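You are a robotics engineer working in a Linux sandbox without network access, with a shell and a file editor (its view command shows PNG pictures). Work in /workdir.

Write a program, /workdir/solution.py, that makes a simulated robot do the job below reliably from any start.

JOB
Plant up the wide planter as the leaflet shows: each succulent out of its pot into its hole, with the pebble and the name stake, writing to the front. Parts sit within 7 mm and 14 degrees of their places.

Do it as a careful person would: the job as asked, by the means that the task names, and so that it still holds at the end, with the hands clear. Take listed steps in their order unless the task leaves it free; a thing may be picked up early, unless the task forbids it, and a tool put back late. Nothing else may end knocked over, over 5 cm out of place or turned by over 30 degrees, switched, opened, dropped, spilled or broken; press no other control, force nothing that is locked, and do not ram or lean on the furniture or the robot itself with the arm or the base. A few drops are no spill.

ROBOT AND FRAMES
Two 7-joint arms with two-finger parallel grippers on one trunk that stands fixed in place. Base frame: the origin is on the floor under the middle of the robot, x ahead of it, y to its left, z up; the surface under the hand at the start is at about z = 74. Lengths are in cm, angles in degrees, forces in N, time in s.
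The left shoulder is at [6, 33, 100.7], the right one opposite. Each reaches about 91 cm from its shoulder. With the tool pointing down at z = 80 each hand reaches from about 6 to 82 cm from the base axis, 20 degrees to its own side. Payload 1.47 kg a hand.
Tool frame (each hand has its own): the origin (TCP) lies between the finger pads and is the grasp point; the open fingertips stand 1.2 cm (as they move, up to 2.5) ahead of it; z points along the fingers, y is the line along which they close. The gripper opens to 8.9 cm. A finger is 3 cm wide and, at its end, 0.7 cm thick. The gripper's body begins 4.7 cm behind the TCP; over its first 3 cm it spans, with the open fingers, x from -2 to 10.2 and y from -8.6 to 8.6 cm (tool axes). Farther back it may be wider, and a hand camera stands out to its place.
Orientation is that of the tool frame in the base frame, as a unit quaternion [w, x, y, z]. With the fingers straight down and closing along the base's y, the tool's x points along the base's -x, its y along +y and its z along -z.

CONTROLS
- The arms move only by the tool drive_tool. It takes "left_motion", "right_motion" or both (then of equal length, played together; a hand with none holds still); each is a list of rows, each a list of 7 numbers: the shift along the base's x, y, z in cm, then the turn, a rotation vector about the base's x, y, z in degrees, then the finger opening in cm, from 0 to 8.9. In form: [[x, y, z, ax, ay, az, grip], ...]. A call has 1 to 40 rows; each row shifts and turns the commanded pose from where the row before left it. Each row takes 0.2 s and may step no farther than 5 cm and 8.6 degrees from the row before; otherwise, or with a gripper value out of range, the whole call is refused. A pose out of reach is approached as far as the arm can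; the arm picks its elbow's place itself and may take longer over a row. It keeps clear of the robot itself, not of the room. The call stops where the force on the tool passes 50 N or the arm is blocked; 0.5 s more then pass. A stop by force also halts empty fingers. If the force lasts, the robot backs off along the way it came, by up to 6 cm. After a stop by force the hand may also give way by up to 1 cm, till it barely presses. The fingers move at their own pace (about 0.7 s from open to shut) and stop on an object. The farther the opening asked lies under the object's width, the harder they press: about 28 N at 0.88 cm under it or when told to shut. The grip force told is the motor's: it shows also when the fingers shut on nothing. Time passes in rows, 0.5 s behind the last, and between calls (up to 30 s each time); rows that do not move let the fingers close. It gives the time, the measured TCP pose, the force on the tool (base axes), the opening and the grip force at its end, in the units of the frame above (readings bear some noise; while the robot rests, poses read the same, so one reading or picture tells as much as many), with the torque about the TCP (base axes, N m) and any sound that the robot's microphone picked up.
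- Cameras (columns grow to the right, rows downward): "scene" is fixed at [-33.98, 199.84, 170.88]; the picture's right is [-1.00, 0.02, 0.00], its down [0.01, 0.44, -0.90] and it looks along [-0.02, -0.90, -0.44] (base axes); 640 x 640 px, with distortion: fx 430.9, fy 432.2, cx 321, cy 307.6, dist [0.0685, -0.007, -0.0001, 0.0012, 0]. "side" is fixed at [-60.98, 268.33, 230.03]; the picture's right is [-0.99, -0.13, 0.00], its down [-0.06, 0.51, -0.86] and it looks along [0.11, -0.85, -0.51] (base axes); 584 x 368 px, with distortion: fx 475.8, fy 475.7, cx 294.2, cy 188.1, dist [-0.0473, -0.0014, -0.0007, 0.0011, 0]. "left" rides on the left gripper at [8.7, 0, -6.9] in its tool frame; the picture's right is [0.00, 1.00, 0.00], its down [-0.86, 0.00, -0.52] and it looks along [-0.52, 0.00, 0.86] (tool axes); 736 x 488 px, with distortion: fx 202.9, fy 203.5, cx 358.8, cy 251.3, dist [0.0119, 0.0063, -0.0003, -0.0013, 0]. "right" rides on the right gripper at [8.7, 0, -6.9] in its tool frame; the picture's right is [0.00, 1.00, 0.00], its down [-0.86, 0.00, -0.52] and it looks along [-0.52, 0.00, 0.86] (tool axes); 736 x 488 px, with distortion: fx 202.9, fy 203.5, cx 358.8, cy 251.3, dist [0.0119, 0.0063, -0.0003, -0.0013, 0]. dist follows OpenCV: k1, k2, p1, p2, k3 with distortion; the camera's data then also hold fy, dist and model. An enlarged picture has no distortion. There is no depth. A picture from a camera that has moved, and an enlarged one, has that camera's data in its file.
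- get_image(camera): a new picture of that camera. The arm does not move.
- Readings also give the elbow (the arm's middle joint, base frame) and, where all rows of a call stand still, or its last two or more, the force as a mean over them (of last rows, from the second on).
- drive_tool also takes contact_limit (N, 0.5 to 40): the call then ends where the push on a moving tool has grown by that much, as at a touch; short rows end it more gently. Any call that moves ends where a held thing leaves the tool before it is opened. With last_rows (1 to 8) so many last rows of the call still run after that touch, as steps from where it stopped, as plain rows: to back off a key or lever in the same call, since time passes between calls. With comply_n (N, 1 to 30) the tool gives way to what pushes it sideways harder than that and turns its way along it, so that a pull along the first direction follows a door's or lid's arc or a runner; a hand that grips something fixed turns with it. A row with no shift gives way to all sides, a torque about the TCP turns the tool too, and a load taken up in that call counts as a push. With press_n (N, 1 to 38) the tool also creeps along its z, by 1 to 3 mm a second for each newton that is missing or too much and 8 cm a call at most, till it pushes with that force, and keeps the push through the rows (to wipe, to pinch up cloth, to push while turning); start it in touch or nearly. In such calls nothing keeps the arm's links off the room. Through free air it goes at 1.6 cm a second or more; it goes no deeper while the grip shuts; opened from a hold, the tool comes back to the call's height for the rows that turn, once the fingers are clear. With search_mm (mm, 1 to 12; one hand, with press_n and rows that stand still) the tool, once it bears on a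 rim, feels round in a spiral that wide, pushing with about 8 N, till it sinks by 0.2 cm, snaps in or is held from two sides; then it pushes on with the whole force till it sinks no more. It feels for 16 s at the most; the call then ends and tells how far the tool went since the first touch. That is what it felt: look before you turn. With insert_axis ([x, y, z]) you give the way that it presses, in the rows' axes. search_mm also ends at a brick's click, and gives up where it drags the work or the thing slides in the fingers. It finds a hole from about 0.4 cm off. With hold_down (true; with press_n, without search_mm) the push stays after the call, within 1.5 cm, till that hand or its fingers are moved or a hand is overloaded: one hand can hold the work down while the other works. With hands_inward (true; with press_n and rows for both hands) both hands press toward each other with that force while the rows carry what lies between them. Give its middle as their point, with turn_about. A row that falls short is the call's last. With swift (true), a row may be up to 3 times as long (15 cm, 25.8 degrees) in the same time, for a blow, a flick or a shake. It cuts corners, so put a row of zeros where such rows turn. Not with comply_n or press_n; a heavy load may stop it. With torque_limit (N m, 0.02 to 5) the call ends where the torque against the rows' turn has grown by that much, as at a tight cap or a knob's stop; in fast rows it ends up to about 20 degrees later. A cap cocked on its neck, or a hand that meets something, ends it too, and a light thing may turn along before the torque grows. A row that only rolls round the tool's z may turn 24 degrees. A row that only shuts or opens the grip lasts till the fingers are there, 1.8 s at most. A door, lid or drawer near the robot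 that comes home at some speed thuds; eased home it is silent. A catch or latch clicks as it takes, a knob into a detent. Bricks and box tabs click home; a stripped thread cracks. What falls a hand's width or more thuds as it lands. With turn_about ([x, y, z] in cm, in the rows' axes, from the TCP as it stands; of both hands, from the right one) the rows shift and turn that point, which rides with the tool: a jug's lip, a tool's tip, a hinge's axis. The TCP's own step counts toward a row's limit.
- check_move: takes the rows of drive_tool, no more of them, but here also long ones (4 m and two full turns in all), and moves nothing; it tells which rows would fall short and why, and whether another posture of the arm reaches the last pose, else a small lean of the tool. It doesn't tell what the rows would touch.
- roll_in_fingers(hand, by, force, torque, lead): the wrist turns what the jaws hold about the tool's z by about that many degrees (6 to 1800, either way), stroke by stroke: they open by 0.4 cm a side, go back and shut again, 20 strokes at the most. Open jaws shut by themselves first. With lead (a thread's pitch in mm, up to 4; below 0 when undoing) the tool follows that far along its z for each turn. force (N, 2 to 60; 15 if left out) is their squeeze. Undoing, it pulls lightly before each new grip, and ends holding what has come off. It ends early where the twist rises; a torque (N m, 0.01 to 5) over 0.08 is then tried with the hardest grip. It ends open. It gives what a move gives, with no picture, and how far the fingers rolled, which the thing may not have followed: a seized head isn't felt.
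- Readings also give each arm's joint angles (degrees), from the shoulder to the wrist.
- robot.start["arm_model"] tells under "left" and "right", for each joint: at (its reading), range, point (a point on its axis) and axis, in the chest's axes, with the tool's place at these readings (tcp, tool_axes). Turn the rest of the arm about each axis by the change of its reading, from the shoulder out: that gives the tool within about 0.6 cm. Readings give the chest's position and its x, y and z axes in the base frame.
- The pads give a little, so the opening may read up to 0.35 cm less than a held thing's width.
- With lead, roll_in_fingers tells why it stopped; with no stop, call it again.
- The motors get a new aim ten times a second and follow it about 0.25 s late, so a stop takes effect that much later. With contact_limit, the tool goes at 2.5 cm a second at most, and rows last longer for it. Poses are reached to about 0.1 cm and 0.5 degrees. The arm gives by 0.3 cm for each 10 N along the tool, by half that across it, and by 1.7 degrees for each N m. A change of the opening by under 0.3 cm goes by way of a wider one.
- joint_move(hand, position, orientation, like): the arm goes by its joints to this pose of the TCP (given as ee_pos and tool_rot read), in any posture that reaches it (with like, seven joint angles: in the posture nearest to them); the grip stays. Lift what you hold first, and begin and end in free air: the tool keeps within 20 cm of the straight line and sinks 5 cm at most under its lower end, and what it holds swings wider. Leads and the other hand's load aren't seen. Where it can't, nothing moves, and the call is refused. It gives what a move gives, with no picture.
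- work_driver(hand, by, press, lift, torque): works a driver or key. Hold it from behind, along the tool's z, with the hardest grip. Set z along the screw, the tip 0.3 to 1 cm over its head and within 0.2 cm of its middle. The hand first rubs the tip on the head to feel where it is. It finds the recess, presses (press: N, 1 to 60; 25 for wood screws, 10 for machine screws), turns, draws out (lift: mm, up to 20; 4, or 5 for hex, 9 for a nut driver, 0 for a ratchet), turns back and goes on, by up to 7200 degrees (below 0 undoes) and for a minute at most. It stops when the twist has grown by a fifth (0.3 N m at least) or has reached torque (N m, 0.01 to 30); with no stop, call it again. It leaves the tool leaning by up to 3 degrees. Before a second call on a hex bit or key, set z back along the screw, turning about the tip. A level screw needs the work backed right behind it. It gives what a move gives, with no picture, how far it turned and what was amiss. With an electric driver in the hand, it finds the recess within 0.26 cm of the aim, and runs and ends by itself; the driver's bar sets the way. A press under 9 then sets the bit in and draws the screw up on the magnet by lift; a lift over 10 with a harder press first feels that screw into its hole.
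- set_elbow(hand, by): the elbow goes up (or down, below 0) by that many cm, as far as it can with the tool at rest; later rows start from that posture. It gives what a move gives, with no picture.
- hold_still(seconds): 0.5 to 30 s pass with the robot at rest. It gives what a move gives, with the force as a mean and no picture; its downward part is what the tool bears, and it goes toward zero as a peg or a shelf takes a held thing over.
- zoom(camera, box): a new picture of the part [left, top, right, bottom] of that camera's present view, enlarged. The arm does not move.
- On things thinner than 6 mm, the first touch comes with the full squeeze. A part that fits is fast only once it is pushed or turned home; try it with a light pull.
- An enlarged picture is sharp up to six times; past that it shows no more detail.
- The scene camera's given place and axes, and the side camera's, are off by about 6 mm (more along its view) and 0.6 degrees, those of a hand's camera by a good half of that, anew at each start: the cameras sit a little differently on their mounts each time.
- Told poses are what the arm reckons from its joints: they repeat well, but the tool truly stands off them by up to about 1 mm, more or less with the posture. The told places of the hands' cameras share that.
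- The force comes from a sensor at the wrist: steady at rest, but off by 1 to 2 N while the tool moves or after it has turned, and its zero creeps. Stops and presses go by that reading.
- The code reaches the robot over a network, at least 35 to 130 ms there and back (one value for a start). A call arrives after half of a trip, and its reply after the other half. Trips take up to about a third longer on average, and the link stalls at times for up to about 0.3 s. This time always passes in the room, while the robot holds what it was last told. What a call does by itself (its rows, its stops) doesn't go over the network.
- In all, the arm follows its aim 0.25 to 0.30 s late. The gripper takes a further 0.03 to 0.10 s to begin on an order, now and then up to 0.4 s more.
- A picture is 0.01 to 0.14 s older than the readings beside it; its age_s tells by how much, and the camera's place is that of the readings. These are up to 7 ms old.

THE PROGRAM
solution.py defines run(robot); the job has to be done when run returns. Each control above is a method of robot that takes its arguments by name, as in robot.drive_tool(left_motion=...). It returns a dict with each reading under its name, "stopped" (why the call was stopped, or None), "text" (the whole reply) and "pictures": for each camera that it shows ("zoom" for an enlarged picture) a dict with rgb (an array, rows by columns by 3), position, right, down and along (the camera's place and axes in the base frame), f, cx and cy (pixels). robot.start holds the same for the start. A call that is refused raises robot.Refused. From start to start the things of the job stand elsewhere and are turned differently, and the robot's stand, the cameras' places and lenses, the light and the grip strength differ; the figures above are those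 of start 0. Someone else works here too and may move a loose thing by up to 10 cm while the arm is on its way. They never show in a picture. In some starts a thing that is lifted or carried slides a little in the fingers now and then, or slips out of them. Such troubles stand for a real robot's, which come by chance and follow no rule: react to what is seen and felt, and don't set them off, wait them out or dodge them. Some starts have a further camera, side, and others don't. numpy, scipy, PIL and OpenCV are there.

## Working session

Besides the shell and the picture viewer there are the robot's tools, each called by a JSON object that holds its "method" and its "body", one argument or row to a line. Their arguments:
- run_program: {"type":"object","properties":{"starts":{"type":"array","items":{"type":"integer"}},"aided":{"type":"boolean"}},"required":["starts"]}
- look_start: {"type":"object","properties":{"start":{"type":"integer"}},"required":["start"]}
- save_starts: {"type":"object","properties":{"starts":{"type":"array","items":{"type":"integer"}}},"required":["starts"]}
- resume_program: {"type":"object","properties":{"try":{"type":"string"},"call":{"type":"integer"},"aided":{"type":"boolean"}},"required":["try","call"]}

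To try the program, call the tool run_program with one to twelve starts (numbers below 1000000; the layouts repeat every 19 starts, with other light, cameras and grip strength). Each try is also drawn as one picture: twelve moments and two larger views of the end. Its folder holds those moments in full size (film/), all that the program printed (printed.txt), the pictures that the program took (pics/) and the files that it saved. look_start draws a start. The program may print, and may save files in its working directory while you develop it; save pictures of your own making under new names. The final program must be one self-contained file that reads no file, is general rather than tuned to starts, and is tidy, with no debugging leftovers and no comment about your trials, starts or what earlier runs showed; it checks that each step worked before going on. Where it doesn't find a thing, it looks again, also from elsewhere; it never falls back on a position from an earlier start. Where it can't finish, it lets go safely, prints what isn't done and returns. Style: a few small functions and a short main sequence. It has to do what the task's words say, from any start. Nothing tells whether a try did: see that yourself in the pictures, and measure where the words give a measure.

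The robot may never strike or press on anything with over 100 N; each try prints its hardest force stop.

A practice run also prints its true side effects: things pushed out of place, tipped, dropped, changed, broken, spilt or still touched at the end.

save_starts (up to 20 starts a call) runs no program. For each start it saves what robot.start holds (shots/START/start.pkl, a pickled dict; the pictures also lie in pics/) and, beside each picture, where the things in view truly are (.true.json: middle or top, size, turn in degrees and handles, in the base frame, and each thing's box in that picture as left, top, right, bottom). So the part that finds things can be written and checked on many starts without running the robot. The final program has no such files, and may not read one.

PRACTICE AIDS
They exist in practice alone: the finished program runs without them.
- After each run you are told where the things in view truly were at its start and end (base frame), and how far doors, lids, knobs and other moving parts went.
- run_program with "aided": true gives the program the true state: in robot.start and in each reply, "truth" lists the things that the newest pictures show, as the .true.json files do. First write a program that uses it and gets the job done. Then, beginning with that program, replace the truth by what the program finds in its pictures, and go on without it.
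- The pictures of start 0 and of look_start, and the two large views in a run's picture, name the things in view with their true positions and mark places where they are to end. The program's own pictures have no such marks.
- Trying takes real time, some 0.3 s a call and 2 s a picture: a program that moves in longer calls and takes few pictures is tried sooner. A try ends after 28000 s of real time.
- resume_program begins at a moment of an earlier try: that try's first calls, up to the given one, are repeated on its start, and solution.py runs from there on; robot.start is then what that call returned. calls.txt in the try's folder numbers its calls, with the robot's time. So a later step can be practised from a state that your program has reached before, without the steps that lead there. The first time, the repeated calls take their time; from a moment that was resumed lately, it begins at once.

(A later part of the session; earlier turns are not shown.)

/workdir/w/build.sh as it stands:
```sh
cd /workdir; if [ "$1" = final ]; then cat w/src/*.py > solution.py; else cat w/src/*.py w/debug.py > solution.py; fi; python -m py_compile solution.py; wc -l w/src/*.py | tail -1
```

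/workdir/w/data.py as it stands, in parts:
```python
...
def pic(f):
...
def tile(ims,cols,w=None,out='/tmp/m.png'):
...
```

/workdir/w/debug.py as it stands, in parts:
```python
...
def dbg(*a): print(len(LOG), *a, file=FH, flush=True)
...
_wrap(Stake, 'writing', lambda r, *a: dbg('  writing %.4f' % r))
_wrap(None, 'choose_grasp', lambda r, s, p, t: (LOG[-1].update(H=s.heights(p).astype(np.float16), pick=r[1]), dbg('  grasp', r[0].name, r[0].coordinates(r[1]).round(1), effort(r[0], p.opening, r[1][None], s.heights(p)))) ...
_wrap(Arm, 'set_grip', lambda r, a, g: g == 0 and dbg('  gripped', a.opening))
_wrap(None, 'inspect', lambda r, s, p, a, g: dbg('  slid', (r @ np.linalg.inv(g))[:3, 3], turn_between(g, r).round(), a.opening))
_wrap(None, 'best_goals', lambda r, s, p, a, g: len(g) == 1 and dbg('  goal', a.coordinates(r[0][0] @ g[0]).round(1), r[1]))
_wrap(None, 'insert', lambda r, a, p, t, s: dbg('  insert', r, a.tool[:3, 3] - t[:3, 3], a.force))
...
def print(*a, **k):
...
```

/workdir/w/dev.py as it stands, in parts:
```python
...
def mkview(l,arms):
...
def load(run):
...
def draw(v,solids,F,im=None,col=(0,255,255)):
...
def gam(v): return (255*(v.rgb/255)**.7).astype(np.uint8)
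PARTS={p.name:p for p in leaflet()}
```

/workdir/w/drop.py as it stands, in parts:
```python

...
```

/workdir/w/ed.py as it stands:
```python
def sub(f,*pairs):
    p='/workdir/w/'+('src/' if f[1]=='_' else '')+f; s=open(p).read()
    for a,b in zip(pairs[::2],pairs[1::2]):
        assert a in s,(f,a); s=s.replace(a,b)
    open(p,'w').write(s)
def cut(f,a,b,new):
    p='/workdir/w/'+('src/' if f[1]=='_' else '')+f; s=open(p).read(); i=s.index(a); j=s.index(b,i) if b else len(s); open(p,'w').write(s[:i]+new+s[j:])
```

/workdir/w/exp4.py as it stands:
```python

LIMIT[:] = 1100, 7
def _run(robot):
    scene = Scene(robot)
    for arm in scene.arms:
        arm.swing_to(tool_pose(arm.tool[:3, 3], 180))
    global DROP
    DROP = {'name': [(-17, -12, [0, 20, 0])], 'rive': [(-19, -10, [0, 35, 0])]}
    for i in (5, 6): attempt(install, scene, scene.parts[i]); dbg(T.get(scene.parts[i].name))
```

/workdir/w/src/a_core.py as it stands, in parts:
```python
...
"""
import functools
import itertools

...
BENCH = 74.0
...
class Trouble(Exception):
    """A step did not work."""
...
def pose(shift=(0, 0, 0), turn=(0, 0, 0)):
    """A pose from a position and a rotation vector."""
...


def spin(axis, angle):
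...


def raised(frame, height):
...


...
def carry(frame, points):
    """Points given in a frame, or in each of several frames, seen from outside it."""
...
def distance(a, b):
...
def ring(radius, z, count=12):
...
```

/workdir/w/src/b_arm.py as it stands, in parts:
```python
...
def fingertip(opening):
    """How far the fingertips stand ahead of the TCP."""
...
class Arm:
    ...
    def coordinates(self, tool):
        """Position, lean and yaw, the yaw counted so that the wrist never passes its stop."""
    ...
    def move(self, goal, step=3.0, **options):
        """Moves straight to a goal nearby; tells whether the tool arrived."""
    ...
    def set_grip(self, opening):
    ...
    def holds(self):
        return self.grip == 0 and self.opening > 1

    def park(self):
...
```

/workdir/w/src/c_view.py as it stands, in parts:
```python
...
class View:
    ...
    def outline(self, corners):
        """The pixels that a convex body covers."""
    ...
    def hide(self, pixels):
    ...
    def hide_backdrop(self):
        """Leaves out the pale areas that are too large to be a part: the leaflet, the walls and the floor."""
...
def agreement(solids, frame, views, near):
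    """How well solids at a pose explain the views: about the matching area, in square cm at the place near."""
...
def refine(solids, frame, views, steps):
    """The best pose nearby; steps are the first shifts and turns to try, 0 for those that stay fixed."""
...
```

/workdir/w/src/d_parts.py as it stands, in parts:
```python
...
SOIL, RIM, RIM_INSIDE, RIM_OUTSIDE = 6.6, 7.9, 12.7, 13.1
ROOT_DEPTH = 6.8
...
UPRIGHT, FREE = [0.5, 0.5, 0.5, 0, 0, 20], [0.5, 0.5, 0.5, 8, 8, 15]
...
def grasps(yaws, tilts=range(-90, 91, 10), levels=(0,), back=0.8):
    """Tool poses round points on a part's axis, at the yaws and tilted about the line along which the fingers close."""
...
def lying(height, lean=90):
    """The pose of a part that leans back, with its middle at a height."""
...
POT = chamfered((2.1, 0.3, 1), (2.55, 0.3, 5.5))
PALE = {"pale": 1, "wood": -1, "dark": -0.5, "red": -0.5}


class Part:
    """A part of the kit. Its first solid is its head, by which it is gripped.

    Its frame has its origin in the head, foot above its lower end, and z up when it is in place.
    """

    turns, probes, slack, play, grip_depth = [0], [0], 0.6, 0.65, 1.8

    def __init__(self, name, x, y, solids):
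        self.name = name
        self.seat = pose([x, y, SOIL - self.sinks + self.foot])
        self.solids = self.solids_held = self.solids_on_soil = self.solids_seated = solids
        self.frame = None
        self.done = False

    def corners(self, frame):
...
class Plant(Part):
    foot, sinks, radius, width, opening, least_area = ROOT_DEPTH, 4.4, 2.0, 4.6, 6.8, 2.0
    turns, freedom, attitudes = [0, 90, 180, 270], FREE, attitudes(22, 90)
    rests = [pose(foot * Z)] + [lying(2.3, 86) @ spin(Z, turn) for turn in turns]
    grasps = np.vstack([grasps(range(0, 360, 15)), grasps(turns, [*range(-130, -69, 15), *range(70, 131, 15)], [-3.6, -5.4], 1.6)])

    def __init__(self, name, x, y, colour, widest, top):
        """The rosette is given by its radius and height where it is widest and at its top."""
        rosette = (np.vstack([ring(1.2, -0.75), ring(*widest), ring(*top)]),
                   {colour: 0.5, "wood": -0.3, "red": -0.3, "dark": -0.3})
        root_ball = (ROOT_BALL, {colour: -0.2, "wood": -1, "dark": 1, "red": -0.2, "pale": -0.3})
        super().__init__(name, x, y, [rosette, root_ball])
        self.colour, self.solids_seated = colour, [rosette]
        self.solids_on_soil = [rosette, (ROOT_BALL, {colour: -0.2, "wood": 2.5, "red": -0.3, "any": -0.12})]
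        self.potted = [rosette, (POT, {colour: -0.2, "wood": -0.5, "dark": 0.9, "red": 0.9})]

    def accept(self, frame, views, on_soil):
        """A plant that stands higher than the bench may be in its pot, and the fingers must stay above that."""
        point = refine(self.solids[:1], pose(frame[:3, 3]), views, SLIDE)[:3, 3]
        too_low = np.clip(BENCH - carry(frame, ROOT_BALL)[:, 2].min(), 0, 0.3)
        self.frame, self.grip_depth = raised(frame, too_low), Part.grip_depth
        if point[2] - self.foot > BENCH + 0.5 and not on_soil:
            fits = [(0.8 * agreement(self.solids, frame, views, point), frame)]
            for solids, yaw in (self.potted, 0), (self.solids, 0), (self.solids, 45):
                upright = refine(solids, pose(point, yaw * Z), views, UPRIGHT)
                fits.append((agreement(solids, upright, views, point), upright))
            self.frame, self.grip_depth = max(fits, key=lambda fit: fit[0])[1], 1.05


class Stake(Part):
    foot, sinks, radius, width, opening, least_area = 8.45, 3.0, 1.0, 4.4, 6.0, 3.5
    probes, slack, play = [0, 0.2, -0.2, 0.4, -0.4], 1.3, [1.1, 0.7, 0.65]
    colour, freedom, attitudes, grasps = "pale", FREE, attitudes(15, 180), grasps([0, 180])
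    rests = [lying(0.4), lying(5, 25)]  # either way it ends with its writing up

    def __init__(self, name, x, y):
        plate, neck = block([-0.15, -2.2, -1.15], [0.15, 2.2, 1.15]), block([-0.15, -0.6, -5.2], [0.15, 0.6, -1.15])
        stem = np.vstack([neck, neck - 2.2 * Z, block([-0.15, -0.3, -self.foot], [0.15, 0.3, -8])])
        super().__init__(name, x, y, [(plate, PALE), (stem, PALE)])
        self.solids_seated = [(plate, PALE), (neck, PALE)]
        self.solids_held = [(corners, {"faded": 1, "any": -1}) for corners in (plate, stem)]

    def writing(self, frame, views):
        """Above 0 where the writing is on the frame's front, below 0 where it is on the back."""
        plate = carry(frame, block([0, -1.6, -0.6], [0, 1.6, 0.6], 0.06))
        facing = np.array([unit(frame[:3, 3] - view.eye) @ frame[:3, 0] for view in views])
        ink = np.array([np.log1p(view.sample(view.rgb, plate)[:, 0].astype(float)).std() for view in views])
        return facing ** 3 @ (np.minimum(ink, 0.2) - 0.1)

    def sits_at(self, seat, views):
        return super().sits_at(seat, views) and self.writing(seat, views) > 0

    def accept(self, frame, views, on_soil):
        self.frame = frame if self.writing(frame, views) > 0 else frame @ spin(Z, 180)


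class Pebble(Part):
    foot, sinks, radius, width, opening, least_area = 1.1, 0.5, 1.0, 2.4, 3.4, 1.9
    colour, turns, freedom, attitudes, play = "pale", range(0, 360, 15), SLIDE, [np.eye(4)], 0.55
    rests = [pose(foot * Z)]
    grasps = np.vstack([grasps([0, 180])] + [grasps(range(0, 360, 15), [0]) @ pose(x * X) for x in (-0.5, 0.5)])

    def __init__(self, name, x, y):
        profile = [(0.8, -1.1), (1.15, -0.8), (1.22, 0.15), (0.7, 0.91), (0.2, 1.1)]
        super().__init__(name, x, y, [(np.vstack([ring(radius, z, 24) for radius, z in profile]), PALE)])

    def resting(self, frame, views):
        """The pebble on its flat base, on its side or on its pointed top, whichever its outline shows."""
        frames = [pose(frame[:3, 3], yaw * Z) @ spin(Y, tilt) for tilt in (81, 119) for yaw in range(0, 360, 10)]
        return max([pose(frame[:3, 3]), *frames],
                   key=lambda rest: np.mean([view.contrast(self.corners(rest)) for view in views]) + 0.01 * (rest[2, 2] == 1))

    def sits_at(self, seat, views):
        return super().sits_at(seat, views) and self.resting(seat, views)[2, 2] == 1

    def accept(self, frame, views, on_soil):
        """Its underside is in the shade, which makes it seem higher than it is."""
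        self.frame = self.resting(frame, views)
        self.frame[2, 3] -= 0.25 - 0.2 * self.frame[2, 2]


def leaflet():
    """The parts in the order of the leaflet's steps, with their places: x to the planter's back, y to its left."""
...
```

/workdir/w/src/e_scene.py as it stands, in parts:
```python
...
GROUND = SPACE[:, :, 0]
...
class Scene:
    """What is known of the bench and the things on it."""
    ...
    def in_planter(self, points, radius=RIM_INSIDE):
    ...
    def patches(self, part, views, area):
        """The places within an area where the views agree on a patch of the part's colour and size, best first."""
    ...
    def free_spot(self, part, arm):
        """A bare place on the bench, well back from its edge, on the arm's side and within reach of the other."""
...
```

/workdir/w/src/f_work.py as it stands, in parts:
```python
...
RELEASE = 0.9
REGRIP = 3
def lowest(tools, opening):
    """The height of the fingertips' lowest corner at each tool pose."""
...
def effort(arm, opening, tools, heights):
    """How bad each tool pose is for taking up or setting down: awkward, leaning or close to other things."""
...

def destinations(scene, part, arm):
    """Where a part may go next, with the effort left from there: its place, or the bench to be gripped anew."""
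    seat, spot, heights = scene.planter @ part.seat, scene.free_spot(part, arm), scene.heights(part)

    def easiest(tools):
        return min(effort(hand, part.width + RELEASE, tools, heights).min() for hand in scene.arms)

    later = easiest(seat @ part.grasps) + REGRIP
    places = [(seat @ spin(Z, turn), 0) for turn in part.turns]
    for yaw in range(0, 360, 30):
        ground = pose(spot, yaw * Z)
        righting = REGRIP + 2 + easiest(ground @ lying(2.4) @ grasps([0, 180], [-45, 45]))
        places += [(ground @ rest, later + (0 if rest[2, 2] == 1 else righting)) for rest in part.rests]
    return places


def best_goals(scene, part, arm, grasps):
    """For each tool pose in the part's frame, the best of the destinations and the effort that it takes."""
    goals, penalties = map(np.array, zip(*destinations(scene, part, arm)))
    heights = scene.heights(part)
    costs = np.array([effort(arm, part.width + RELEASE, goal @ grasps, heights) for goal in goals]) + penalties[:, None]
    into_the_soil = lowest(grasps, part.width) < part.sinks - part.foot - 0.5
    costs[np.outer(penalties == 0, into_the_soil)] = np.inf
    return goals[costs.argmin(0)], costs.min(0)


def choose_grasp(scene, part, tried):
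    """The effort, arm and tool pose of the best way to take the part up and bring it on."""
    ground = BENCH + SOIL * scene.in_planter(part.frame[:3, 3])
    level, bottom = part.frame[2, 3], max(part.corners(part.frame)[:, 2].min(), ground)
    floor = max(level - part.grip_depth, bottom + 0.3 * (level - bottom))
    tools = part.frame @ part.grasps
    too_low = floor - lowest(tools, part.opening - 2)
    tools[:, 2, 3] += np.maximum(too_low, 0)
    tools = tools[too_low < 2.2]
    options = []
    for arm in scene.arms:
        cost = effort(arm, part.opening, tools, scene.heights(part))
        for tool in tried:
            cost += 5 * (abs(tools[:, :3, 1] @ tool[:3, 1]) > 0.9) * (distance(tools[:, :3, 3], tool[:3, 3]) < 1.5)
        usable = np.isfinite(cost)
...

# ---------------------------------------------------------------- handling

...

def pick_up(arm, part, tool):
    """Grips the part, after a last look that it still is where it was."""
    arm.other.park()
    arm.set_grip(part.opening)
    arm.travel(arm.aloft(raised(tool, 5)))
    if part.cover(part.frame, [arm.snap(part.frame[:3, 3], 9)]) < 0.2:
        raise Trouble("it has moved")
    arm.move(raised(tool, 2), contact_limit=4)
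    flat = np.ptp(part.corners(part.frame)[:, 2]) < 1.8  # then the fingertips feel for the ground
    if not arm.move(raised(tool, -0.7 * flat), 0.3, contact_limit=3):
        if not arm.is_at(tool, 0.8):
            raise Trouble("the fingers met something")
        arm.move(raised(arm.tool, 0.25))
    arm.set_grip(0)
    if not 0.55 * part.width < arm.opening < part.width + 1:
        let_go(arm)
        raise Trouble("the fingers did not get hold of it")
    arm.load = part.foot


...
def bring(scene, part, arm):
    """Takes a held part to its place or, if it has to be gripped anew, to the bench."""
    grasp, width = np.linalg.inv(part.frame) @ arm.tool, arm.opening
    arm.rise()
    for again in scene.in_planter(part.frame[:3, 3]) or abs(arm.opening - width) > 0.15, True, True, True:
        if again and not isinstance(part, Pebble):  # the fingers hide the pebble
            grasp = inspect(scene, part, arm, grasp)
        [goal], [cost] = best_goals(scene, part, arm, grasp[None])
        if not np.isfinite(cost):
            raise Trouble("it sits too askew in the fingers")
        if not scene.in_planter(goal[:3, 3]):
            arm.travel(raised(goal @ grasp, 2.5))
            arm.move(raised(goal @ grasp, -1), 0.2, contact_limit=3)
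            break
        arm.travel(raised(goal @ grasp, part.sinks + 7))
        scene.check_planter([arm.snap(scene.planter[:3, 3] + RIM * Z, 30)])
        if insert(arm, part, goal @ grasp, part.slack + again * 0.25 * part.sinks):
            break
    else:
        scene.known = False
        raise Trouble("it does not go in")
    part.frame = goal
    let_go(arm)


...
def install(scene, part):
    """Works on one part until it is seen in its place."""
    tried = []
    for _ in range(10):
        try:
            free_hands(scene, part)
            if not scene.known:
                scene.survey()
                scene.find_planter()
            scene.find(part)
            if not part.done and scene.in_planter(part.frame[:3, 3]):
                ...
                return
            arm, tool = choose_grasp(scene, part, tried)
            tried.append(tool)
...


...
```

```bash
cd /workdir/w; cat ../runs/026*/dbg.txt | cut -c1-200; python - <<'E'
from dev import *
L,T,arms=load('026_start3'); ims=[]
idx=[i for i,l in enumerate(L) if l['tag']=='pick_up'][1:5]
for i in idx:
    v=mkview(L[i],arms); ims.append(cv2.resize(draw(v,PARTS['name stake'].solids,L[i]['F'],gam(v)),None,fx=.6,fy=.6))
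tile(ims,2)
E
```

```text
6 survey ends [np.float64(69.5), np.float64(-52.01)] [array([0.99, 1.  , 0.93]), array([0.95, 1.  , 0.97])]
14   rim 0.94
14 planter [59.49  8.5 ] -0.29 [59.5, 8.5, 77.9]
  like 0.6  like 0.618 NAME S not at [64.5 41.5 83. ] 1.8
  like 0.2  like 1.6  like 1.622   writing 0.0257
22 NAME S [ 56.  -30.3  83.4] err [-0.09 -0.11  0.05] tilt 3/3 yaw -0 1.8
22   grasp right [ 55.7 -30.3  84.4   0.4 -26.6   0.  180.7] [1.7]
  cover 0.89 23   gripped 4.41
23   gripped 0.0
24 DROPPED {'name': 'name stake', 'centre': [50.2, -4.4, 74.1], 'size': [4.4, 0.3, 9.6], 'yaw': 82.0, 'tilt': 90, 'foot_top_z': [74.0, 74.3]}
24 PRINT name stake: dropped
  like 1.6  like 1.628   writing 0.0142
28 NAME S [51.  -4.8 75.5] err [ 3.66 -1.22 -0.76] tilt 54/90 yaw -92 1.8
28   grasp right [ 50.5  -5.1  76.1  30.1 -48.1   0.  284.4] [60.55]
  cover 0.21 29     stop drive_tool 4 [50.42, -5.11, 80.11] ): touch 
29     stop drive_tool 3 [50.42, -5.11, 80.1] ): touch 
29 PRINT name stake: the fingers met something
  like 0.9  like 4.5  like 4.533   writing 0.2545
33 NAME S [53.7 -4.9 74.2] err [-0.11 -0.01  0.11] tilt 90/90 yaw 87 1.8
33   grasp right [ 53.7  -4.9  76.5  -1.9   0.4   0.  171.8] [52.34]
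  cover 0.69 34     stop drive_tool 4 [53.65, -4.92, 82.87] ): touch 
34     stop drive_tool 3 [53.68, -4.82, 82.83] ): touch 
34 PRINT name stake: the fingers met something
  like 0.7  like 4.1  like 4.138   writing 0.2506
38 NAME S [53.7 -5.  74.2] err [-0.11 -0.05  0.13] tilt 90/90 yaw 84 1.8
38   grasp right [ 53.7  -5.   76.5  -1.1   0.3   0.  351.9] [50.98]
  cover 0.92 39     stop drive_tool 4 [53.72, -4.97, 82.8] ): touch 
39     stop drive_tool 3 [53.74, -4.92, 82.8] ): touch 
39 PRINT name stake: the fingers met something
  like 1.1  like 4.5  like 4.543   writing 0.2518
43 NAME S [53.7 -5.  74.2] err [-0.09 -0.03  0.13] tilt 90/90 yaw 88 1.8
43   grasp right [ 53.7  -4.9  76.5  -0.9   0.1   0.  171.9] [50.69]
  cover 0.71 44     stop drive_tool 4 [53.77, -4.93, 82.8] ): touch 
44     stop drive_tool 3 [53.79, -4.9, 82.8] ): touch 
44 PRINT name stake: the fingers met something
  like 0.7  like 4.1  like 4.148   writing 0.2523
48 NAME S [53.7 -5.  74.2] err [-0.1  -0.04  0.09] tilt 90/90 yaw 112 1.8
48   grasp right [ 53.8  -5.   76.7   0.7   9.7  -0.  351.8] [50.91]
  cover 0.89 49     stop drive_tool 4 [53.84, -4.96, 83.01] ): touch 
49     stop drive_tool 3 [53.84, -4.95, 83.02] ): touch 
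49 PRINT name stake: the fingers met something
  like 1.2  like 4.5  like 4.553   writing 0.2508
53 NAME S [53.7 -4.9 74.2] err [-0.1  -0.03  0.15] tilt 90/90 yaw 79 1.8
53   grasp right [ 53.7  -4.9  76.5  -1.2   0.4   0.  172. ] [51.3]
  cover 0.71 54     stop drive_tool 4 [53.71, -4.93, 82.82] ): touch 
54     stop drive_tool 3 [53.73, -4.9, 82.82] ): touch 
54 PRINT name stake: the fingers met something
  like 0.7  like 4.1  like 4.158   writing 0.2516
58 NAME S [53.7 -5.  74.2] err [-0.1  -0.07  0.08] tilt 90/90 yaw 80 1.8
58   grasp right [ 53.9  -5.   76.7   0.7  10.1  -0.  351.9] [50.95]
  cover 0.91 59     stop drive_tool 4 [53.87, -5.05, 83.01] ): touch 
59     stop drive_tool 3 [53.85, -5.02, 83.01] ): touch 
59 PRINT name stake: the fingers met something
  like 1.0  like 4.5  like 4.563   writing 0.2507
63 NAME S [53.7 -5.  74.2] err [-0.08 -0.05  0.17] tilt 91/90 yaw 53 1.8
63   grasp right [ 53.9  -5.   76.7   0.7  10.6  -0.  351.6] [50.52]
  cover 0.91 64     stop drive_tool 4 [53.84, -5.0, 83.04] ): touch 
64     stop drive_tool 3 [53.85, -4.97, 83.04] ): touch 
64 PRINT name stake: the fingers met something
64 real 439 cpu 62 {'joint_move': (83, array([182., 201.])), 'zoom': (64, array([78.,  0.])), 'drive_tool': (29, array([71., 89.])), 'drive_toolc': (18, array([48., 53.]))}
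64 elbow {'joint_move': (np.float64(-56.2), 0, array([  63.,  -26.,  -34.,  117.,  -14.,   85., -147.])), 'q3': 34.5, 'drive_tool': (np.float64(-51.1), 24, array([ 55., -28.,   3., 151., -11.,  55., 1
```

View /tmp/m.png

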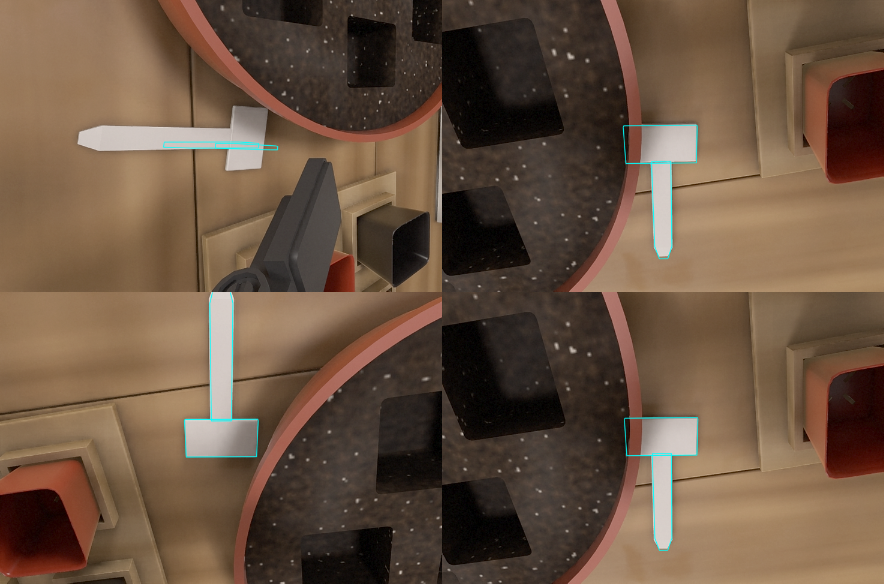

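```bash
cd /workdir/w; cat > e1.py <<'E'
from ed import *
sub('a_core.py','import functools\n','import collections\nimport functools\n')
sub('d_parts.py','''PALE = {"pale": 1, "wood": -1, "dark": -0.5, "red": -0.5}
''','''PALE = {"pale": 1, "wood": -1, "dark": -0.5, "red": -0.5}

# A way to hold a part: its width there, the opening with which the fingers come, and tool poses in its frame.
Grip = collections.namedtuple("Grip", "width opening grasps")
''',
'''    foot, sinks, radius, width, opening, least_area = ROOT_DEPTH, 4.4, 2.0, 4.6, 6.8, 2.0''','''    foot, sinks, radius, least_area = ROOT_DEPTH, 4.4, 2.0, 2.0''',
'''    grasps = np.vstack([grasps(range(0, 360, 15)), grasps(turns, [*range(-130, -69, 15), *range(70, 131, 15)], [-3.6, -5.4], 1.6)])''',
'''    grips = [Grip(4.6, 6.8, grasps(range(0, 360, 15))),
             Grip(4.2, 6.2, grasps(turns, [*range(-130, -69, 15), *range(70, 131, 15)], [-3.6, -5.4], 1.6))]''',
'''    foot, sinks, radius, width, opening, least_area = 8.45, 3.0, 1.0, 4.4, 6.0, 3.5''','''    foot, sinks, radius, least_area = 8.45, 3.0, 1.0, 3.5''',
'''    colour, freedom, attitudes, grasps = "pale", FREE, attitudes(15, 180), grasps([0, 180])
    rests = [lying(0.4), lying(5, 25)]  # either way it ends with its writing up
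''','''    colour, freedom = "pale", FREE
    attitudes = [attitude @ pose(shift * Z) for attitude in attitudes(15, 180) for shift in (0, 3.5)]
    rests = [lying(0.4), lying(0.4, -90)]
    grips = [Grip(4.4, 6.0, grasps([0, 180])), Grip(1.2, 2.8, grasps([0, 180], [-110, -90, -70, 70, 90, 110], [-6]))]
''',
'''    foot, sinks, radius, width, opening, least_area = 1.1, 0.5, 1.0, 2.4, 3.4, 1.9''','''    foot, sinks, radius, least_area = 1.1, 0.5, 1.0, 1.9''',
'''    grasps = np.vstack([grasps([0, 180])] + [grasps(range(0, 360, 15), [0]) @ pose(x * X) for x in (-0.5, 0.5)])''',
'''    grips = [Grip(2.4, 3.4, np.vstack([grasps([0, 180]), grasps(turns, [0]) @ pose(X / 2), grasps(turns, [0]) @ pose(-X / 2)]))]''',
'Its first solid is its head, by which it is gripped.','Its first solid is its head, and its first grip is round that.')
cut('f_work.py','def destinations(','# ---------------------------------------------------------------- handling','''def destinations(scene, part, arm):
    """Where a part may go next, with the effort left from there: its place, or somewhere to be gripped anew."""
    seat, spot, heights = scene.planter @ part.seat, scene.free_spot(part, arm), scene.heights(part)

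    def easiest(tools):
        return min(effort(hand, part.grips[0].width + RELEASE, tools, heights).min() for hand in scene.arms)

    later = easiest(seat @ part.grips[0].grasps) + REGRIP
    places = [(seat @ spin(Z, turn), 0) for turn in part.turns] + [(seat @ spin(Z, 180), later)]
    for yaw in range(0, 360, 30):
        ground = pose(spot, yaw * Z)
        righting = REGRIP + 2 + easiest(ground @ lying(2.4) @ grasps([0, 180], [-45, 45]))
        places += [(ground @ rest, later + 2 * part.set_downs + (0 if rest[2, 2] == 1 else righting)) for rest in part.rests]
    return places


def best_goals(scene, part, arm, width, grasps):
    """For each tool pose in the part's frame, the best of the destinations and the effort that it takes."""
    goals, penalties = map(np.array, zip(*destinations(scene, part, arm)))
    heights = scene.heights(part)
    costs = np.array([effort(arm, width + RELEASE, goal @ grasps, heights) for goal in goals]) + penalties[:, None]
    into_the_soil = lowest(grasps, width) < part.sinks - part.foot - 0.5
    costs[np.outer(scene.in_planter(goals[:, :3, 3]), into_the_soil)] = np.inf
    return goals[costs.argmin(0)], costs.min(0)


def reaches(scene, part, grip):
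    """The tool poses of a grip on the resting part, raised so that the fingertips clear what it rests on."""
    ground = BENCH + SOIL * scene.in_planter(part.frame[:3, 3])
    level, bottom = part.frame[2, 3], max(part.corners(part.frame)[:, 2].min(), ground)
    tools = part.frame @ grip.grasps
    too_low = max(level - part.grip_depth, bottom + 0.3 * (level - bottom)) - lowest(tools, grip.width)
    tools[:, 2, 3] += np.maximum(too_low, 0)
    return tools[too_low < 2.2]


def choose_grasp(scene, part, tried):
    """The arm, grip and tool pose of the best way to take the part up and bring it on."""
    options = []
    for arm, grip in itertools.product(scene.arms, part.grips):
        tools = reaches(scene, part, grip)
        cost = effort(arm, grip.opening, tools, scene.heights(part))
        for tool in tried:
            cost += 5 * (abs(tools[:, :3, 1] @ tool[:3, 1]) > 0.9) * (distance(tools[:, :3, 3], tool[:3, 3]) < 1.5)
        tools, cost = tools[np.isfinite(cost)], cost[np.isfinite(cost)]
        cost += best_goals(scene, part, arm, grip.width, np.linalg.inv(part.frame) @ tools)[1]
        options += [(total, arm, grip, tool) for total, tool in zip(cost, tools) if np.isfinite(total)]
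    if not options:
        raise Trouble("it is out of reach")
    return min(options, key=lambda option: option[0])[1:]


''')
sub('f_work.py','def pick_up(arm, part, tool):','def pick_up(part, arm, grip, tool):','arm.set_grip(part.opening)','arm.set_grip(grip.opening)',
'0.55 * part.width < arm.opening < part.width + 1','0.55 * grip.width < arm.opening < grip.width + 1',
'best_goals(scene, part, arm, grasp[None])','best_goals(scene, part, arm, arm.opening, grasp[None])',
'arm, tool = choose_grasp','arm, grip, tool = choose_grasp','pick_up(arm, part, tool)','pick_up(part, arm, grip, tool)',
'''            arm.move(raised(goal @ grasp, -1), 0.2, contact_limit=3)
''','''            arm.move(raised(goal @ grasp, -1), 0.2, contact_limit=3)
            part.set_downs += 1
''')
sub('d_parts.py','''        self.frame = None
        self.done = False''','''        self.frame, self.set_downs, self.done = None, 0, False''')
sub('b_arm.py','self.opening > 1\n','self.opening > 0.5\n')
sub('debug.py',"pick=r[1]), dbg('  grasp', r[0].name, r[0].coordinates(r[1]).round(1), effort(r[0], p.opening, r[1][None]","pick=r[2]), dbg('  grasp', r[0].name, r[1].width, r[0].coordinates(r[2]).round(1), effort(r[0], r[1].opening, r[2][None]",
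"lambda r, s, p, a, g: len(g) == 1","lambda r, s, p, a, w, g: len(g) == 1")
E
python e1.py; cat plan.py
```

```text
# offline planning on the collected layouts
from sim import *
from multiprocessing import Pool
def one(r):
    cv2.setNumThreads(1)
    L,T,arms=load(r); c=T['wide planter']['centre']; s=Scene.__new__(Scene); s.arms=arms; s.planter=pose([*c[:2],74]); s.parts=leaflet()
    s.on_bench=(GROUND[...,0]>29)&(abs(GROUND[...,1]-c[1])<61); s.filled=np.ones(SPACE.shape[:3],bool)
    s.carve([mkview(l,arms) for l in L if l['tag'] in ('side','cal')]); out=[r[4:]+str(c[:2])]
    for p in s.parts:
        t=T.get(p.name); vs=[mkview(l,arms) for l in L if l['tag']==p.name]
        if len(vs)<3: p.done=True; continue
        s.carve(vs); places=s.patches(p,vs,distance(GROUND[...,:2],t['centre'][:2])<8)[:2]
        assert s.identify(p,vs,places)
        for a in arms: a.bench_end=a.side*max(52,a.side*c[1]+61); a.tool=a.home
        t0=time.process_time()
        try:
            a,tool=choose_grasp(s,p,[]); g=np.linalg.inv(p.frame)@tool; [G],[k]=best_goals(s,p,a,g[None]); e=effort(a,p.opening,tool[None],s.heights(p))[0]
            ln=lambda T_:angle_between(T_[:3,2],-Z)
            if e>3: pickle.dump((s.heights(p),tool,p.frame,p.name),open(f'/tmp/h_{r[4:]}_{p.name[:4]}.pkl','wb'))
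            if e>1.2 or k>2: out.append('  %s t%d %s pick %.1f l%.0f z%.0f -> %s %.1f l%.0f (%.0fs)'%(p.name[:5],t['tilt'],a.name[0],e,ln(tool),g[2,3],'hole' if s.in_planter(G[:3,3]) else 'stand' if G[2,2]>.9 else 'lie',k,ln(G@g),time.process_time()-t0))
        except Trouble as e: out.append(f'  {p.name} {e}')
        s.filled[footprint(p.corners(p.frame),.5)]&=p.grip_depth<1.5; p.done=True
    return '\n'.join(out)
if __name__=='__main__':
    for o in Pool(2).imap(one,sys.argv[1:] or RUNS): print(o,flush=True)
```

```bash
cd /workdir/w; sed -i 's/a,tool=choose_grasp/a,gr,tool=choose_grasp/; s/best_goals(s,p,a,g\[None\])/best_goals(s,p,a,gr.width,g[None])/; s/effort(a,p.opening/effort(a,gr.opening/; s/if e>1.2 or k>2:/if e>1.2 or k>2 or p.name[0] in "rn":/; s/(%.0fs)'"'"'%(/(%.0fs) '"'"'%(/; s/time.process_time()-t0))$/time.process_time()-t0)+str(a.coordinates(G@g)[[0,6]]-[G[0,3],0]))/' plan.py; time python plan.py 007_start0 005_start9 007_start8 007_start11; sh build.sh; cat drop.py exp4.py >> ../solution.py
```

```text
start0[59.5, -6.5]
  name  t3 r pick 2.1 l38 z1 -> hole 2.1 l40 (1s) [ -0.53 180.  ]
  river t0 r pick 0.5 l0 z2 -> hole 1.7 l0 (1s) [  0.5 180. ]
  pink  t85 r pick 2.7 l30 z0 -> hole 6.1 l60 (3s) [ -1.08 345.  ]
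start9[69.5, -11.5]
  white t0 l pick 0.2 l10 z2 -> stand 3.2 l10 (2s) [ -0.1 225. ]
  golde t85 r pick 5.3 l45 z1 -> hole 2.1 l40 (3s) [ -0.8 345. ]
  name  t3 r pick 2.6 l47 z1 -> hole 4.1 l50 (1s) [ -0.63 180.  ]
  river t0 r pick 3.4 l0 z2 -> hole 1.7 l0 (1s) [  0.5 180. ]
  coppe t0 l pick 26.3 l30 z1 -> hole 1.8 l30 (3s) [ -0.38 195.  ]
  pink  t80 r pick 2.3 l41 z1 -> hole 3.6 l40 (3s) [ -0.83 345.  ]
start8[64.5, -6.5]
  blue  t86 r pick 0.4 l6 z-5 -> lie 12.1 l1 (2s) [  2.67 240.  ]
  dwarf t86 r pick 3.7 l57 z1 -> hole 2.5 l30 (4s) [ -0.93 360.  ]
  golde t86 l pick 2.6 l48 z1 -> hole 1.7 l40 (3s) [ -0. 270.]
  name  t3 r pick 2.4 l47 z1 -> hole 4.6 l50 (1s) [ -0.64 180.  ]
  river t0 r pick 1.1 l0 z2 -> hole 1.7 l0 (1s) [  0.5 180. ]
start11[64.5, -6.5]
  golde t32 r pick 2.4 l13 z1 -> hole 1.3 l30 (3s) [ -0.39 165.  ]
  name  t3 r pick 2.2 l37 z1 -> hole 2.6 l40 (1s) [ -0.53 180.  ]
  river t0 r pick 0.2 l0 z2 -> hole 1.7 l0 (2s) [  0.5 180. ]
 1123 total
real	1m48.154s
user	3m20.203s
sys	0m6.561s
```

{"method": "run_program", "body": {
  "starts": [3],
  "aided": true
}}

```text
start 3: the program crashed; ended at 477 s after 256 calls; force stops 0; side effects: bowl planter is still touched; picture: runs/027_start3/film.png
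truly, at the start (base frame, cm): white ghost plant middle [64.5, 41.4, 79.4], turned -94.0 degrees; coppertone sedum middle [70.8, 27.7, 78.2], turned 47.0 degrees; purple aeonium middle [45.1, 38.7, 78.2], turned -23.0 degrees; dwarf aloe middle [54.9, 32.8, 79.8], turned -94.0 degrees; pink echeveria middle [45.5, -26.5, 78.2], turned -127.0 degrees; blue chalk senecio middle [60.9, -36.3, 78.5], turned 134.0 degrees; golden sedum middle [50.0, -35.4, 78.2], turned -144.0 degrees; name stake middle [55.9, -30.2, 79.7], turned -89.0 degrees; river pebble middle [55.5, -23.7, 76.0], turned -89.0 degrees; golden sedum nursery pot middle [55.3, -15.2, 77.8], turned -89.0 degrees; three-pot board middle [59.9, -22.1, 75.7], turned -89.0 degrees; blue chalk senecio nursery pot middle [64.5, -24.0, 77.8], turned -89.0 degrees; pink echeveria nursery pot middle [64.3, -15.0, 77.8], turned -89.0 degrees; purple aeonium nursery pot middle [55.5, 41.8, 77.8], turned -94.0 degrees
truly, at the end (base frame, cm): white ghost plant middle [64.5, 41.4, 79.4], turned -94.0 degrees; coppertone sedum middle [70.8, 27.7, 78.2], turned 47.0 degrees; purple aeonium middle [45.1, 38.7, 78.2], turned -23.0 degrees; dwarf aloe middle [54.9, 32.8, 79.8], turned -94.0 degrees; pink echeveria middle [45.5, -26.5, 78.2], turned -127.0 degrees; blue chalk senecio middle [60.9, -36.3, 78.5], turned 134.0 degrees; golden sedum middle [50.0, -35.4, 78.2], turned -144.0 degrees; name stake middle [48.5, -5.3, 74.1], turned 84.0 degrees; river pebble middle [55.5, -23.7, 76.0], turned -89.0 degrees; golden sedum nursery pot middle [55.3, -15.2, 77.8], turned -89.0 degrees; pink echeveria nursery pot middle [64.3, -15.0, 77.8], turned -89.0 degrees; wide planter middle [59.5, 8.5, 77.9], turned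 -90.0 degrees; three-pot board middle [59.9, -22.1, 75.7], turned -89.0 degrees; blue chalk senecio nursery pot middle [64.5, -24.0, 77.8], turned -89.0 degrees; planting leaflet middle [86.8, 2.0, 87.3], turned -90.0 degrees; purple aeonium nursery pot middle [55.5, 41.8, 77.8], turned -94.0 degrees
ingers did not get hold of it
name stake: the fingers did not get hold of it
name stake: the fingers did not get hold of it
name stake: the fingers did not get hold of it
name stake: the fingers did not get hold of it
name stake: the fingers met something
Traceback (most recent call last):
  File "solution.py", line 1198, in run
    try: _run(P())
         ~~~~^^^^^
  File "solution.py", line 1231, in _run
    for i in (5, 6): attempt(install, scene, scene.parts[i]); dbg(T.get(scene.parts[i].name))
                     ~~~~~~~^^^^^^^^^^^^^^^^^^^^^^^^^^^^^^^^
  File "solution.py", line 1105, in attempt
    step(*arguments)
    ~~~~^^^^^^^^^^^^
  File "solution.py", line 1087, in install
    scene.find(part)
    ~~~~~~~~~~^^^^^^
  File "solution.py", line 864, in find
    if part.frame is not None and self.find_near(part, part.frame[:3, 3]):
                                  ~~~~~~~~~~~~~~^^^^^^^^^^^^^^^^^^^^^^^^^
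  File "solution.py", line 1139, in g
    try: r = f(*a, **k)
             ~^^^^^^^^^
  File "solution.py", line 838, in find_near
    views.append(arm.look(point, offset, 13))
                 ~~~~~~~~^^^^^^^^^^^^^^^^^^^
  File "solution.py", line 344, in look
    self.travel(self.viewpoint(target, target + carry(spin(Z, bearing(target - self.shoulder)), offset)))
    ~~~~~~~~~~~^^^^^^^^^^^^^^^^^^^^^^^^^^^^^^^^^^^^^^^^^^^^^^^^^^^^^^^^^^^^^^^^^^^^^^^^^^^^^^^^^^^^^^^^^^
  File "solution.py", line 298, in travel
    self.rise()
    ~~~~~~~~~^^
  File "solution.py", line 293, in rise
    if not self.is_at(self.aloft(self.tool)) and not self.move(self.aloft(self.tool), 1.5):
                                                     ~~~~~~~~~^^^^^^^^^^^^^^^^^^^^^^^^^^^^
  File "solution.py", line 275, in move
    return self.drive(rows, **options) and self.is_at(goal)
           ~~~~~~~~~~^^^^^^^^^^^^^^^^^
  File "solution.py", line 267, in drive
    if self.read(self.robot.drive_tool(**{self.name + "_motion": motion}, **options))["stopped"]:
                 ~~~~~~~~~~~~~~~~~~~~~^^^^^^^^^^^^^^^^^^^^^^^^^^^^^^^^^^^^^^^^^^^^^^
  File "solution.py", line 1182, in f
    if time.time() - t0 > LIMIT[0] or NT[0] > LIMIT[1]: raise SystemError('abort')
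                                                        ^^^^^^^^^^^^^^^^^^^^^^^^^^
SystemError: abort
```

```bash
cd /workdir/w; cat ../runs/027*/dbg.txt | sed -e 's/  */ /g'| cut -c1-170; python - <<'E'
from dev import *
L,T,arms=load('027_start3'); ims=[]
idx=[i for i,l in enumerate(L) if l['tag']=='pick_up'][1:7]
for i in idx:
    v=mkview(L[i],arms); ims.append(cv2.resize(draw(v,PARTS['name stake'].solids,L[i]['F'],gam(v)),None,fx=.55,fy=.55))
tile(ims,3)
E
```

```text
6 survey ends [np.float64(69.5), np.float64(-52.01)] [array([0.99, 1. , 0.93]), array([0.95, 1. , 0.97])]
14 rim 0.95
14 planter [59.57 8.46] 0.05 [59.5, 8.5, 77.9]
 like 0.5 like 0.518 NAME S not at [65.5 43. 81. ] 1.8
 like 0.2 like 1.4 like 1.422 writing 0.0221
22 NAME S [ 56. -30.1 83.4] err [-0.1 0.05 0.01] tilt 3/3 yaw 0 1.8
22 grasp right 4.4 [ 55.6 -30.1 84.4 0.5 -26.9 0. 181.3] [1.75]
 cover 0.83 23 gripped 4.41
23 gripped 0.0
24 DROPPED {'name': 'name stake', 'centre': [49.0, -5.1, 74.1], 'size': [4.4, 0.3, 9.6], 'yaw': 76.0, 'tilt': 90, 'foot_top_z': [74.0, 74.3]}
24 PRINT name stake: dropped
 like 8.2 like 1.9 like 8.228 writing -0.1712
28 NAME S [52.5 -6. 74.2] err [-0.02 0.02 0.13] tilt 90/90 yaw -148 1.8
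28 grasp right 1.2 [ 46.4 -4.5 76.9 -4.9 -19. 0. 346.2] [0.87]
 cover 0.85 29 stop drive_tool 3 [46.52, -4.46, 76.9] ): touch 
29 gripped 0.0
29 PRINT name stake: the fingers did not get hold of it
 like 0.8 like 4.6 like 4.633 writing -0.0446
33 NAME S [52.4 -5.6 74.1] err [-0.1 -0.01 0.04] tilt 91/90 yaw -124 1.8
33 grasp right 1.2 [ 46.4 -3.9 76.9 -6.6 -17.9 0. 344.1] [1.77]
 cover 0.88 34 stop drive_tool 3 [46.43, -3.83, 76.93] ): touch 
34 gripped 0.0
34 PRINT name stake: the fingers did not get hold of it
 like 0.8 like 4.6 like 4.638 writing -0.0931
38 NAME S [52.2 -5.9 74.1] err [-0.13 -0.06 0.03] tilt 91/90 yaw -122 1.8
38 grasp right 1.2 [ 46.1 -4.5 76.9 -5. -18.8 0. 347.6] [0.81]
 cover 0.90 39 stop drive_tool 3 [46.1, -4.47, 76.91] d): touch 
39 gripped 0.0
39 PRINT name stake: the fingers did not get hold of it
 like 4.7 like 4.7 like 4.743 writing -0.0684
43 NAME S [52.2 -5.6 74.1] err [-0.11 -0.04 0.04] tilt 90/90 yaw -112 1.8
43 grasp right 1.2 [ 46. -4.4 76.9 -4.4 -19.2 0. 349.4] [0.76]
 cover 0.90 44 stop drive_tool 3 [46.0, -4.43, 76.92] ): touch 
44 gripped 0.0
44 PRINT name stake: the fingers did not get hold of it
 like 4.7 like 4.748 writing -0.0819
48 NAME S [52. -5.6 74.1] err [-0.06 -0.02 0.07] tilt 90/90 yaw -127 1.8
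48 grasp left 1.2 [ 46. -4.8 76.5 -0.5 0.5 0. 173.2] [0.75]
 cover 0.88 49 stop drive_tool 3 [46.01, -4.87, 76.57] ): touch 
49 gripped 0.0
49 PRINT name stake: the fingers did not get hold of it
 like 4.2 like 0.7 like 0.0 like 4.253 writing -0.0768
53 NAME S [52.2 -5.5 74.2] err [ 0.06 -0.02 0.02] tilt 89/90 yaw -4 1.8
53 grasp right 1.2 [ 46.2 -4.9 76.5 -0.1 -0.7 0. 173.4] [0.76]
 cover 0.91 54 stop drive_tool 3 [46.33, -4.89, 76.56] ): touch 
54 gripped 0.0
54 PRINT name stake: the fingers did not get hold of it
 like 0.8 like 4.3 like 4.358 writing -0.0909
58 NAME S [52.1 -5.7 74.2] err [-0.06 -0.04 0.09] tilt 90/90 yaw 49 1.8
58 grasp right 1.2 [ 46.1 -5. 76.6 0.1 -0.1 0. 173. ] [0.63]
 cover 0.90 59 stop drive_tool 3 [46.15, -4.94, 76.55] d): touch 
59 gripped 0.0
59 PRINT name stake: the fingers did not get hold of it
 like 0.8 like 0.863 NAME S not at [52.06 -5.68 74.2 ] 1.8
69 survey ends [np.float64(78.0), np.float64(-52.01)] [array([0.99, 1. , 0.94]), array([0.95, 1. , 0.97])]
 like 0.6 like 0.673 NAME S not at [64. 40.5 84. ] 1.8
 like 0.6 like 3.0 like 3.077 writing -0.0542
77 NAME S [52.2 -5.8 74.3] err [ 0.04 -0.1 0.12] tilt 89/90 yaw 69 1.8
77 grasp right 4.4 [ 52.2 -5.8 76.5 2.1 -1.1 0. 174.4] [35.27]
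 cover 0.87 78 stop drive_tool 4 [52.12, -5.95, 83.87] ): touch 
78 stop drive_tool 3 [52.15, -5.86, 83.88] ): touch 
78 PRINT name stake: the fingers met something
78 real 601 cpu 97 {'joint_move': (110, array([248., 288.])), 'zoom': (78, array([101., 0.])), 'drive_tool': (50, array([ 99., 119.])), 'drive_toolc': (18, array([58., 71
78 elbow {'joint_move': (np.float64(-56.2), 0, array([ 63., -26., -34., 117., -14., 85., -147.])), 'q3': 34.5, 'drive_tool': (np.float64(-51.2), 24, array([ 55., -28., 3.
```

View /tmp/m.png

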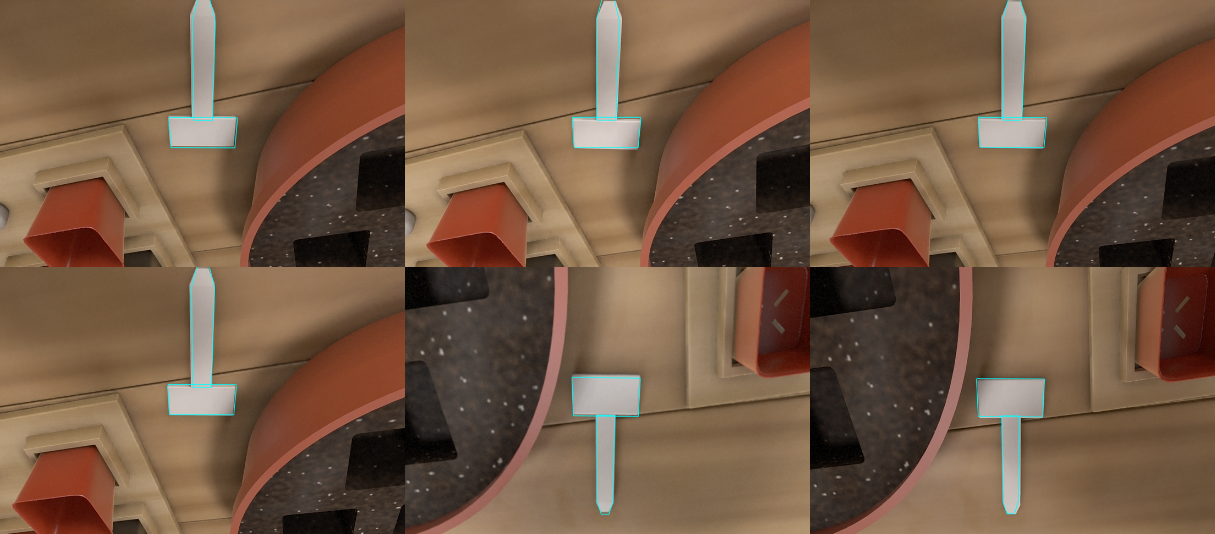

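```bash
cd /workdir/w; cat > e1.py <<'E'
from ed import *
sub('f_work.py','arm.move(raised(arm.tool, 0.25))','arm.move(raised(arm.tool, fingertip(grip.width) - fingertip(grip.opening)))')
E
python e1.py; cat > st.py <<'E'
from dev import *
from multiprocessing import Pool
def one(a):
    run,i=a; cv2.setNumThreads(1)
    L,T,arms=load(run); s=Scene.__new__(Scene); s.arms=arms; s.planter=T['_planter']; s.parts=leaflet(); s.on_bench=GROUND[...,0]>29
    p=s.parts[5]; vs=[mkview(l,arms) for l in L[i-4:i]]; t=L[i-1]['T'][p.name]
    for v in vs: v.hide_backdrop()
    pl=s.patches(p,vs,distance(GROUND[...,:2],t['centre'][:2])<9)[:3]
    for v in vs: v.hide(v.outline(carry(s.planter, ring(RIM_INSIDE, RIM, 60))))
    out=[]
    for q in pl:
        g=pose(q); row=[]
        for w in (1,0.3,0):
            sol=[(c,{k:(x if x>0 else w*x) for k,x in l.items()}) for c,l in p.solids]
            fr=sorted(g@p.attitudes,key=lambda F:agreement(sol,F,vs,q))[-3:]
            row.append([round(float(agreement(p.solids,refine(p.solids,F,vs,FREE),vs,q))) for F in fr])
        out.append(f'{q} {row}')
    return f'{run} {i} '+' | '.join(out)
for o in Pool(2).imap(one,[('026_start3',28),('026_start3',33),('026_start3',38),('027_start3',28),('027_start3',33),('027_start3',53),('027_start3',63),('027_start3',77)]): print(o,flush=True)
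E
time python st.py
```

```text
026_start3 28 [47. -4. 74.] [[9, 10, 10], [9, 9, 10], [9, 9, 10]] | [52.5 -5.  76. ] [[27, 27, 27], [27, 27, 27], [27, 27, 27]]
026_start3 33 [47.5 -4.  74. ] [[5, 6, 6], [5, 5, 6], [6, 5, 5]] | [53.  -5.5 76. ] [[16, 16, 16], [16, 16, 16], [16, 16, 16]]
026_start3 38 [46.5 -4.  74. ] [[6, 6, 6], [6, 5, 6], [6, 6, 5]] | [53.  -5.5 76. ] [[14, 14, 14], [14, 14, 14], [14, 14, 14]]
027_start3 28 [51.5 -6.  76. ] [[29, 29, 29], [29, 29, 29], [29, 29, 29]] | [46.5 -4.5 74. ] [[10, 10, 11], [9, 9, 10], [9, 9, 10]]
027_start3 33 [45.5 -3.5 74. ] [[6, 6, 6], [6, 7, 6], [6, 5, 5]] | [52.5 -5.5 75. ] [[18, 18, 18], [18, 18, 18], [18, 18, 18]] | [47.5  2.5 84. ] [[0, 0, 0], [0, 0, 0], [0, 0, 0]]
027_start3 53 [51.5 -6.  76. ] [[14, 14, 14], [14, 14, 14], [14, 14, 14]] | [46. -5. 74.] [[5, 5, 5], [5, 5, 5], [3, 5, 5]] | [43.  -0.5 84. ] [[1, 1, -1], [-1, 1, 1], [1, -1, -1]]
027_start3 63 [45. -5. 74.] [[5, 6, 6], [5, 5, 6], [5, 6, 5]]
027_start3 77 [45. -5. 74.] [[6, 5, 5], [3, 6, 5], [3, 3, 5]] | [52. -7. 75.] [[17, 17, 17], [17, 17, 17], [17, 17, 17]]
real	1m2.161s
user	1m42.113s
sys	0m0.996s
```

```bash
cd /workdir/w; sed -i 's/for shift in (0, 3.5)/for shift in (0, 6)/' src/d_parts.py; sed -i 's/for w in (1,0.3,0)/for w in (1,)/' st.py; python st.py; sed -i 's/LIMIT\[:\] = 1100, 7/LIMIT[:] = 1100, 3/' exp4.py; sh build.sh; cat drop.py exp4.py >> ../solution.py
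```

```text
026_start3 28 [47. -4. 74.] [[27, 27, 27]] | [52.5 -5.  76. ] [[27, 27, 27]]
026_start3 33 [47.5 -4.  74. ] [[18, 18, 18]] | [53.  -5.5 76. ] [[16, 16, 16]]
026_start3 38 [46.5 -4.  74. ] [[17, 17, 17]] | [53.  -5.5 76. ] [[14, 14, 14]]
027_start3 28 [51.5 -6.  76. ] [[29, 29, 29]] | [46.5 -4.5 74. ] [[29, 29, 29]]
027_start3 33 [45.5 -3.5 74. ] [[19, 19, 19]] | [52.5 -5.5 75. ] [[18, 18, 18]] | [47.5  2.5 84. ] [[0, 0, 0]]
027_start3 53 [51.5 -6.  76. ] [[14, 14, 14]] | [46. -5. 74.] [[15, 15, 15]] | [43.  -0.5 84. ] [[0, 1, 1]]
027_start3 63 [45. -5. 74.] [[18, 18, 18]]
027_start3 77 [45. -5. 74.] [[15, 15, 15]] | [52. -7. 75.] [[17, 17, 17]]
 1123 total
```

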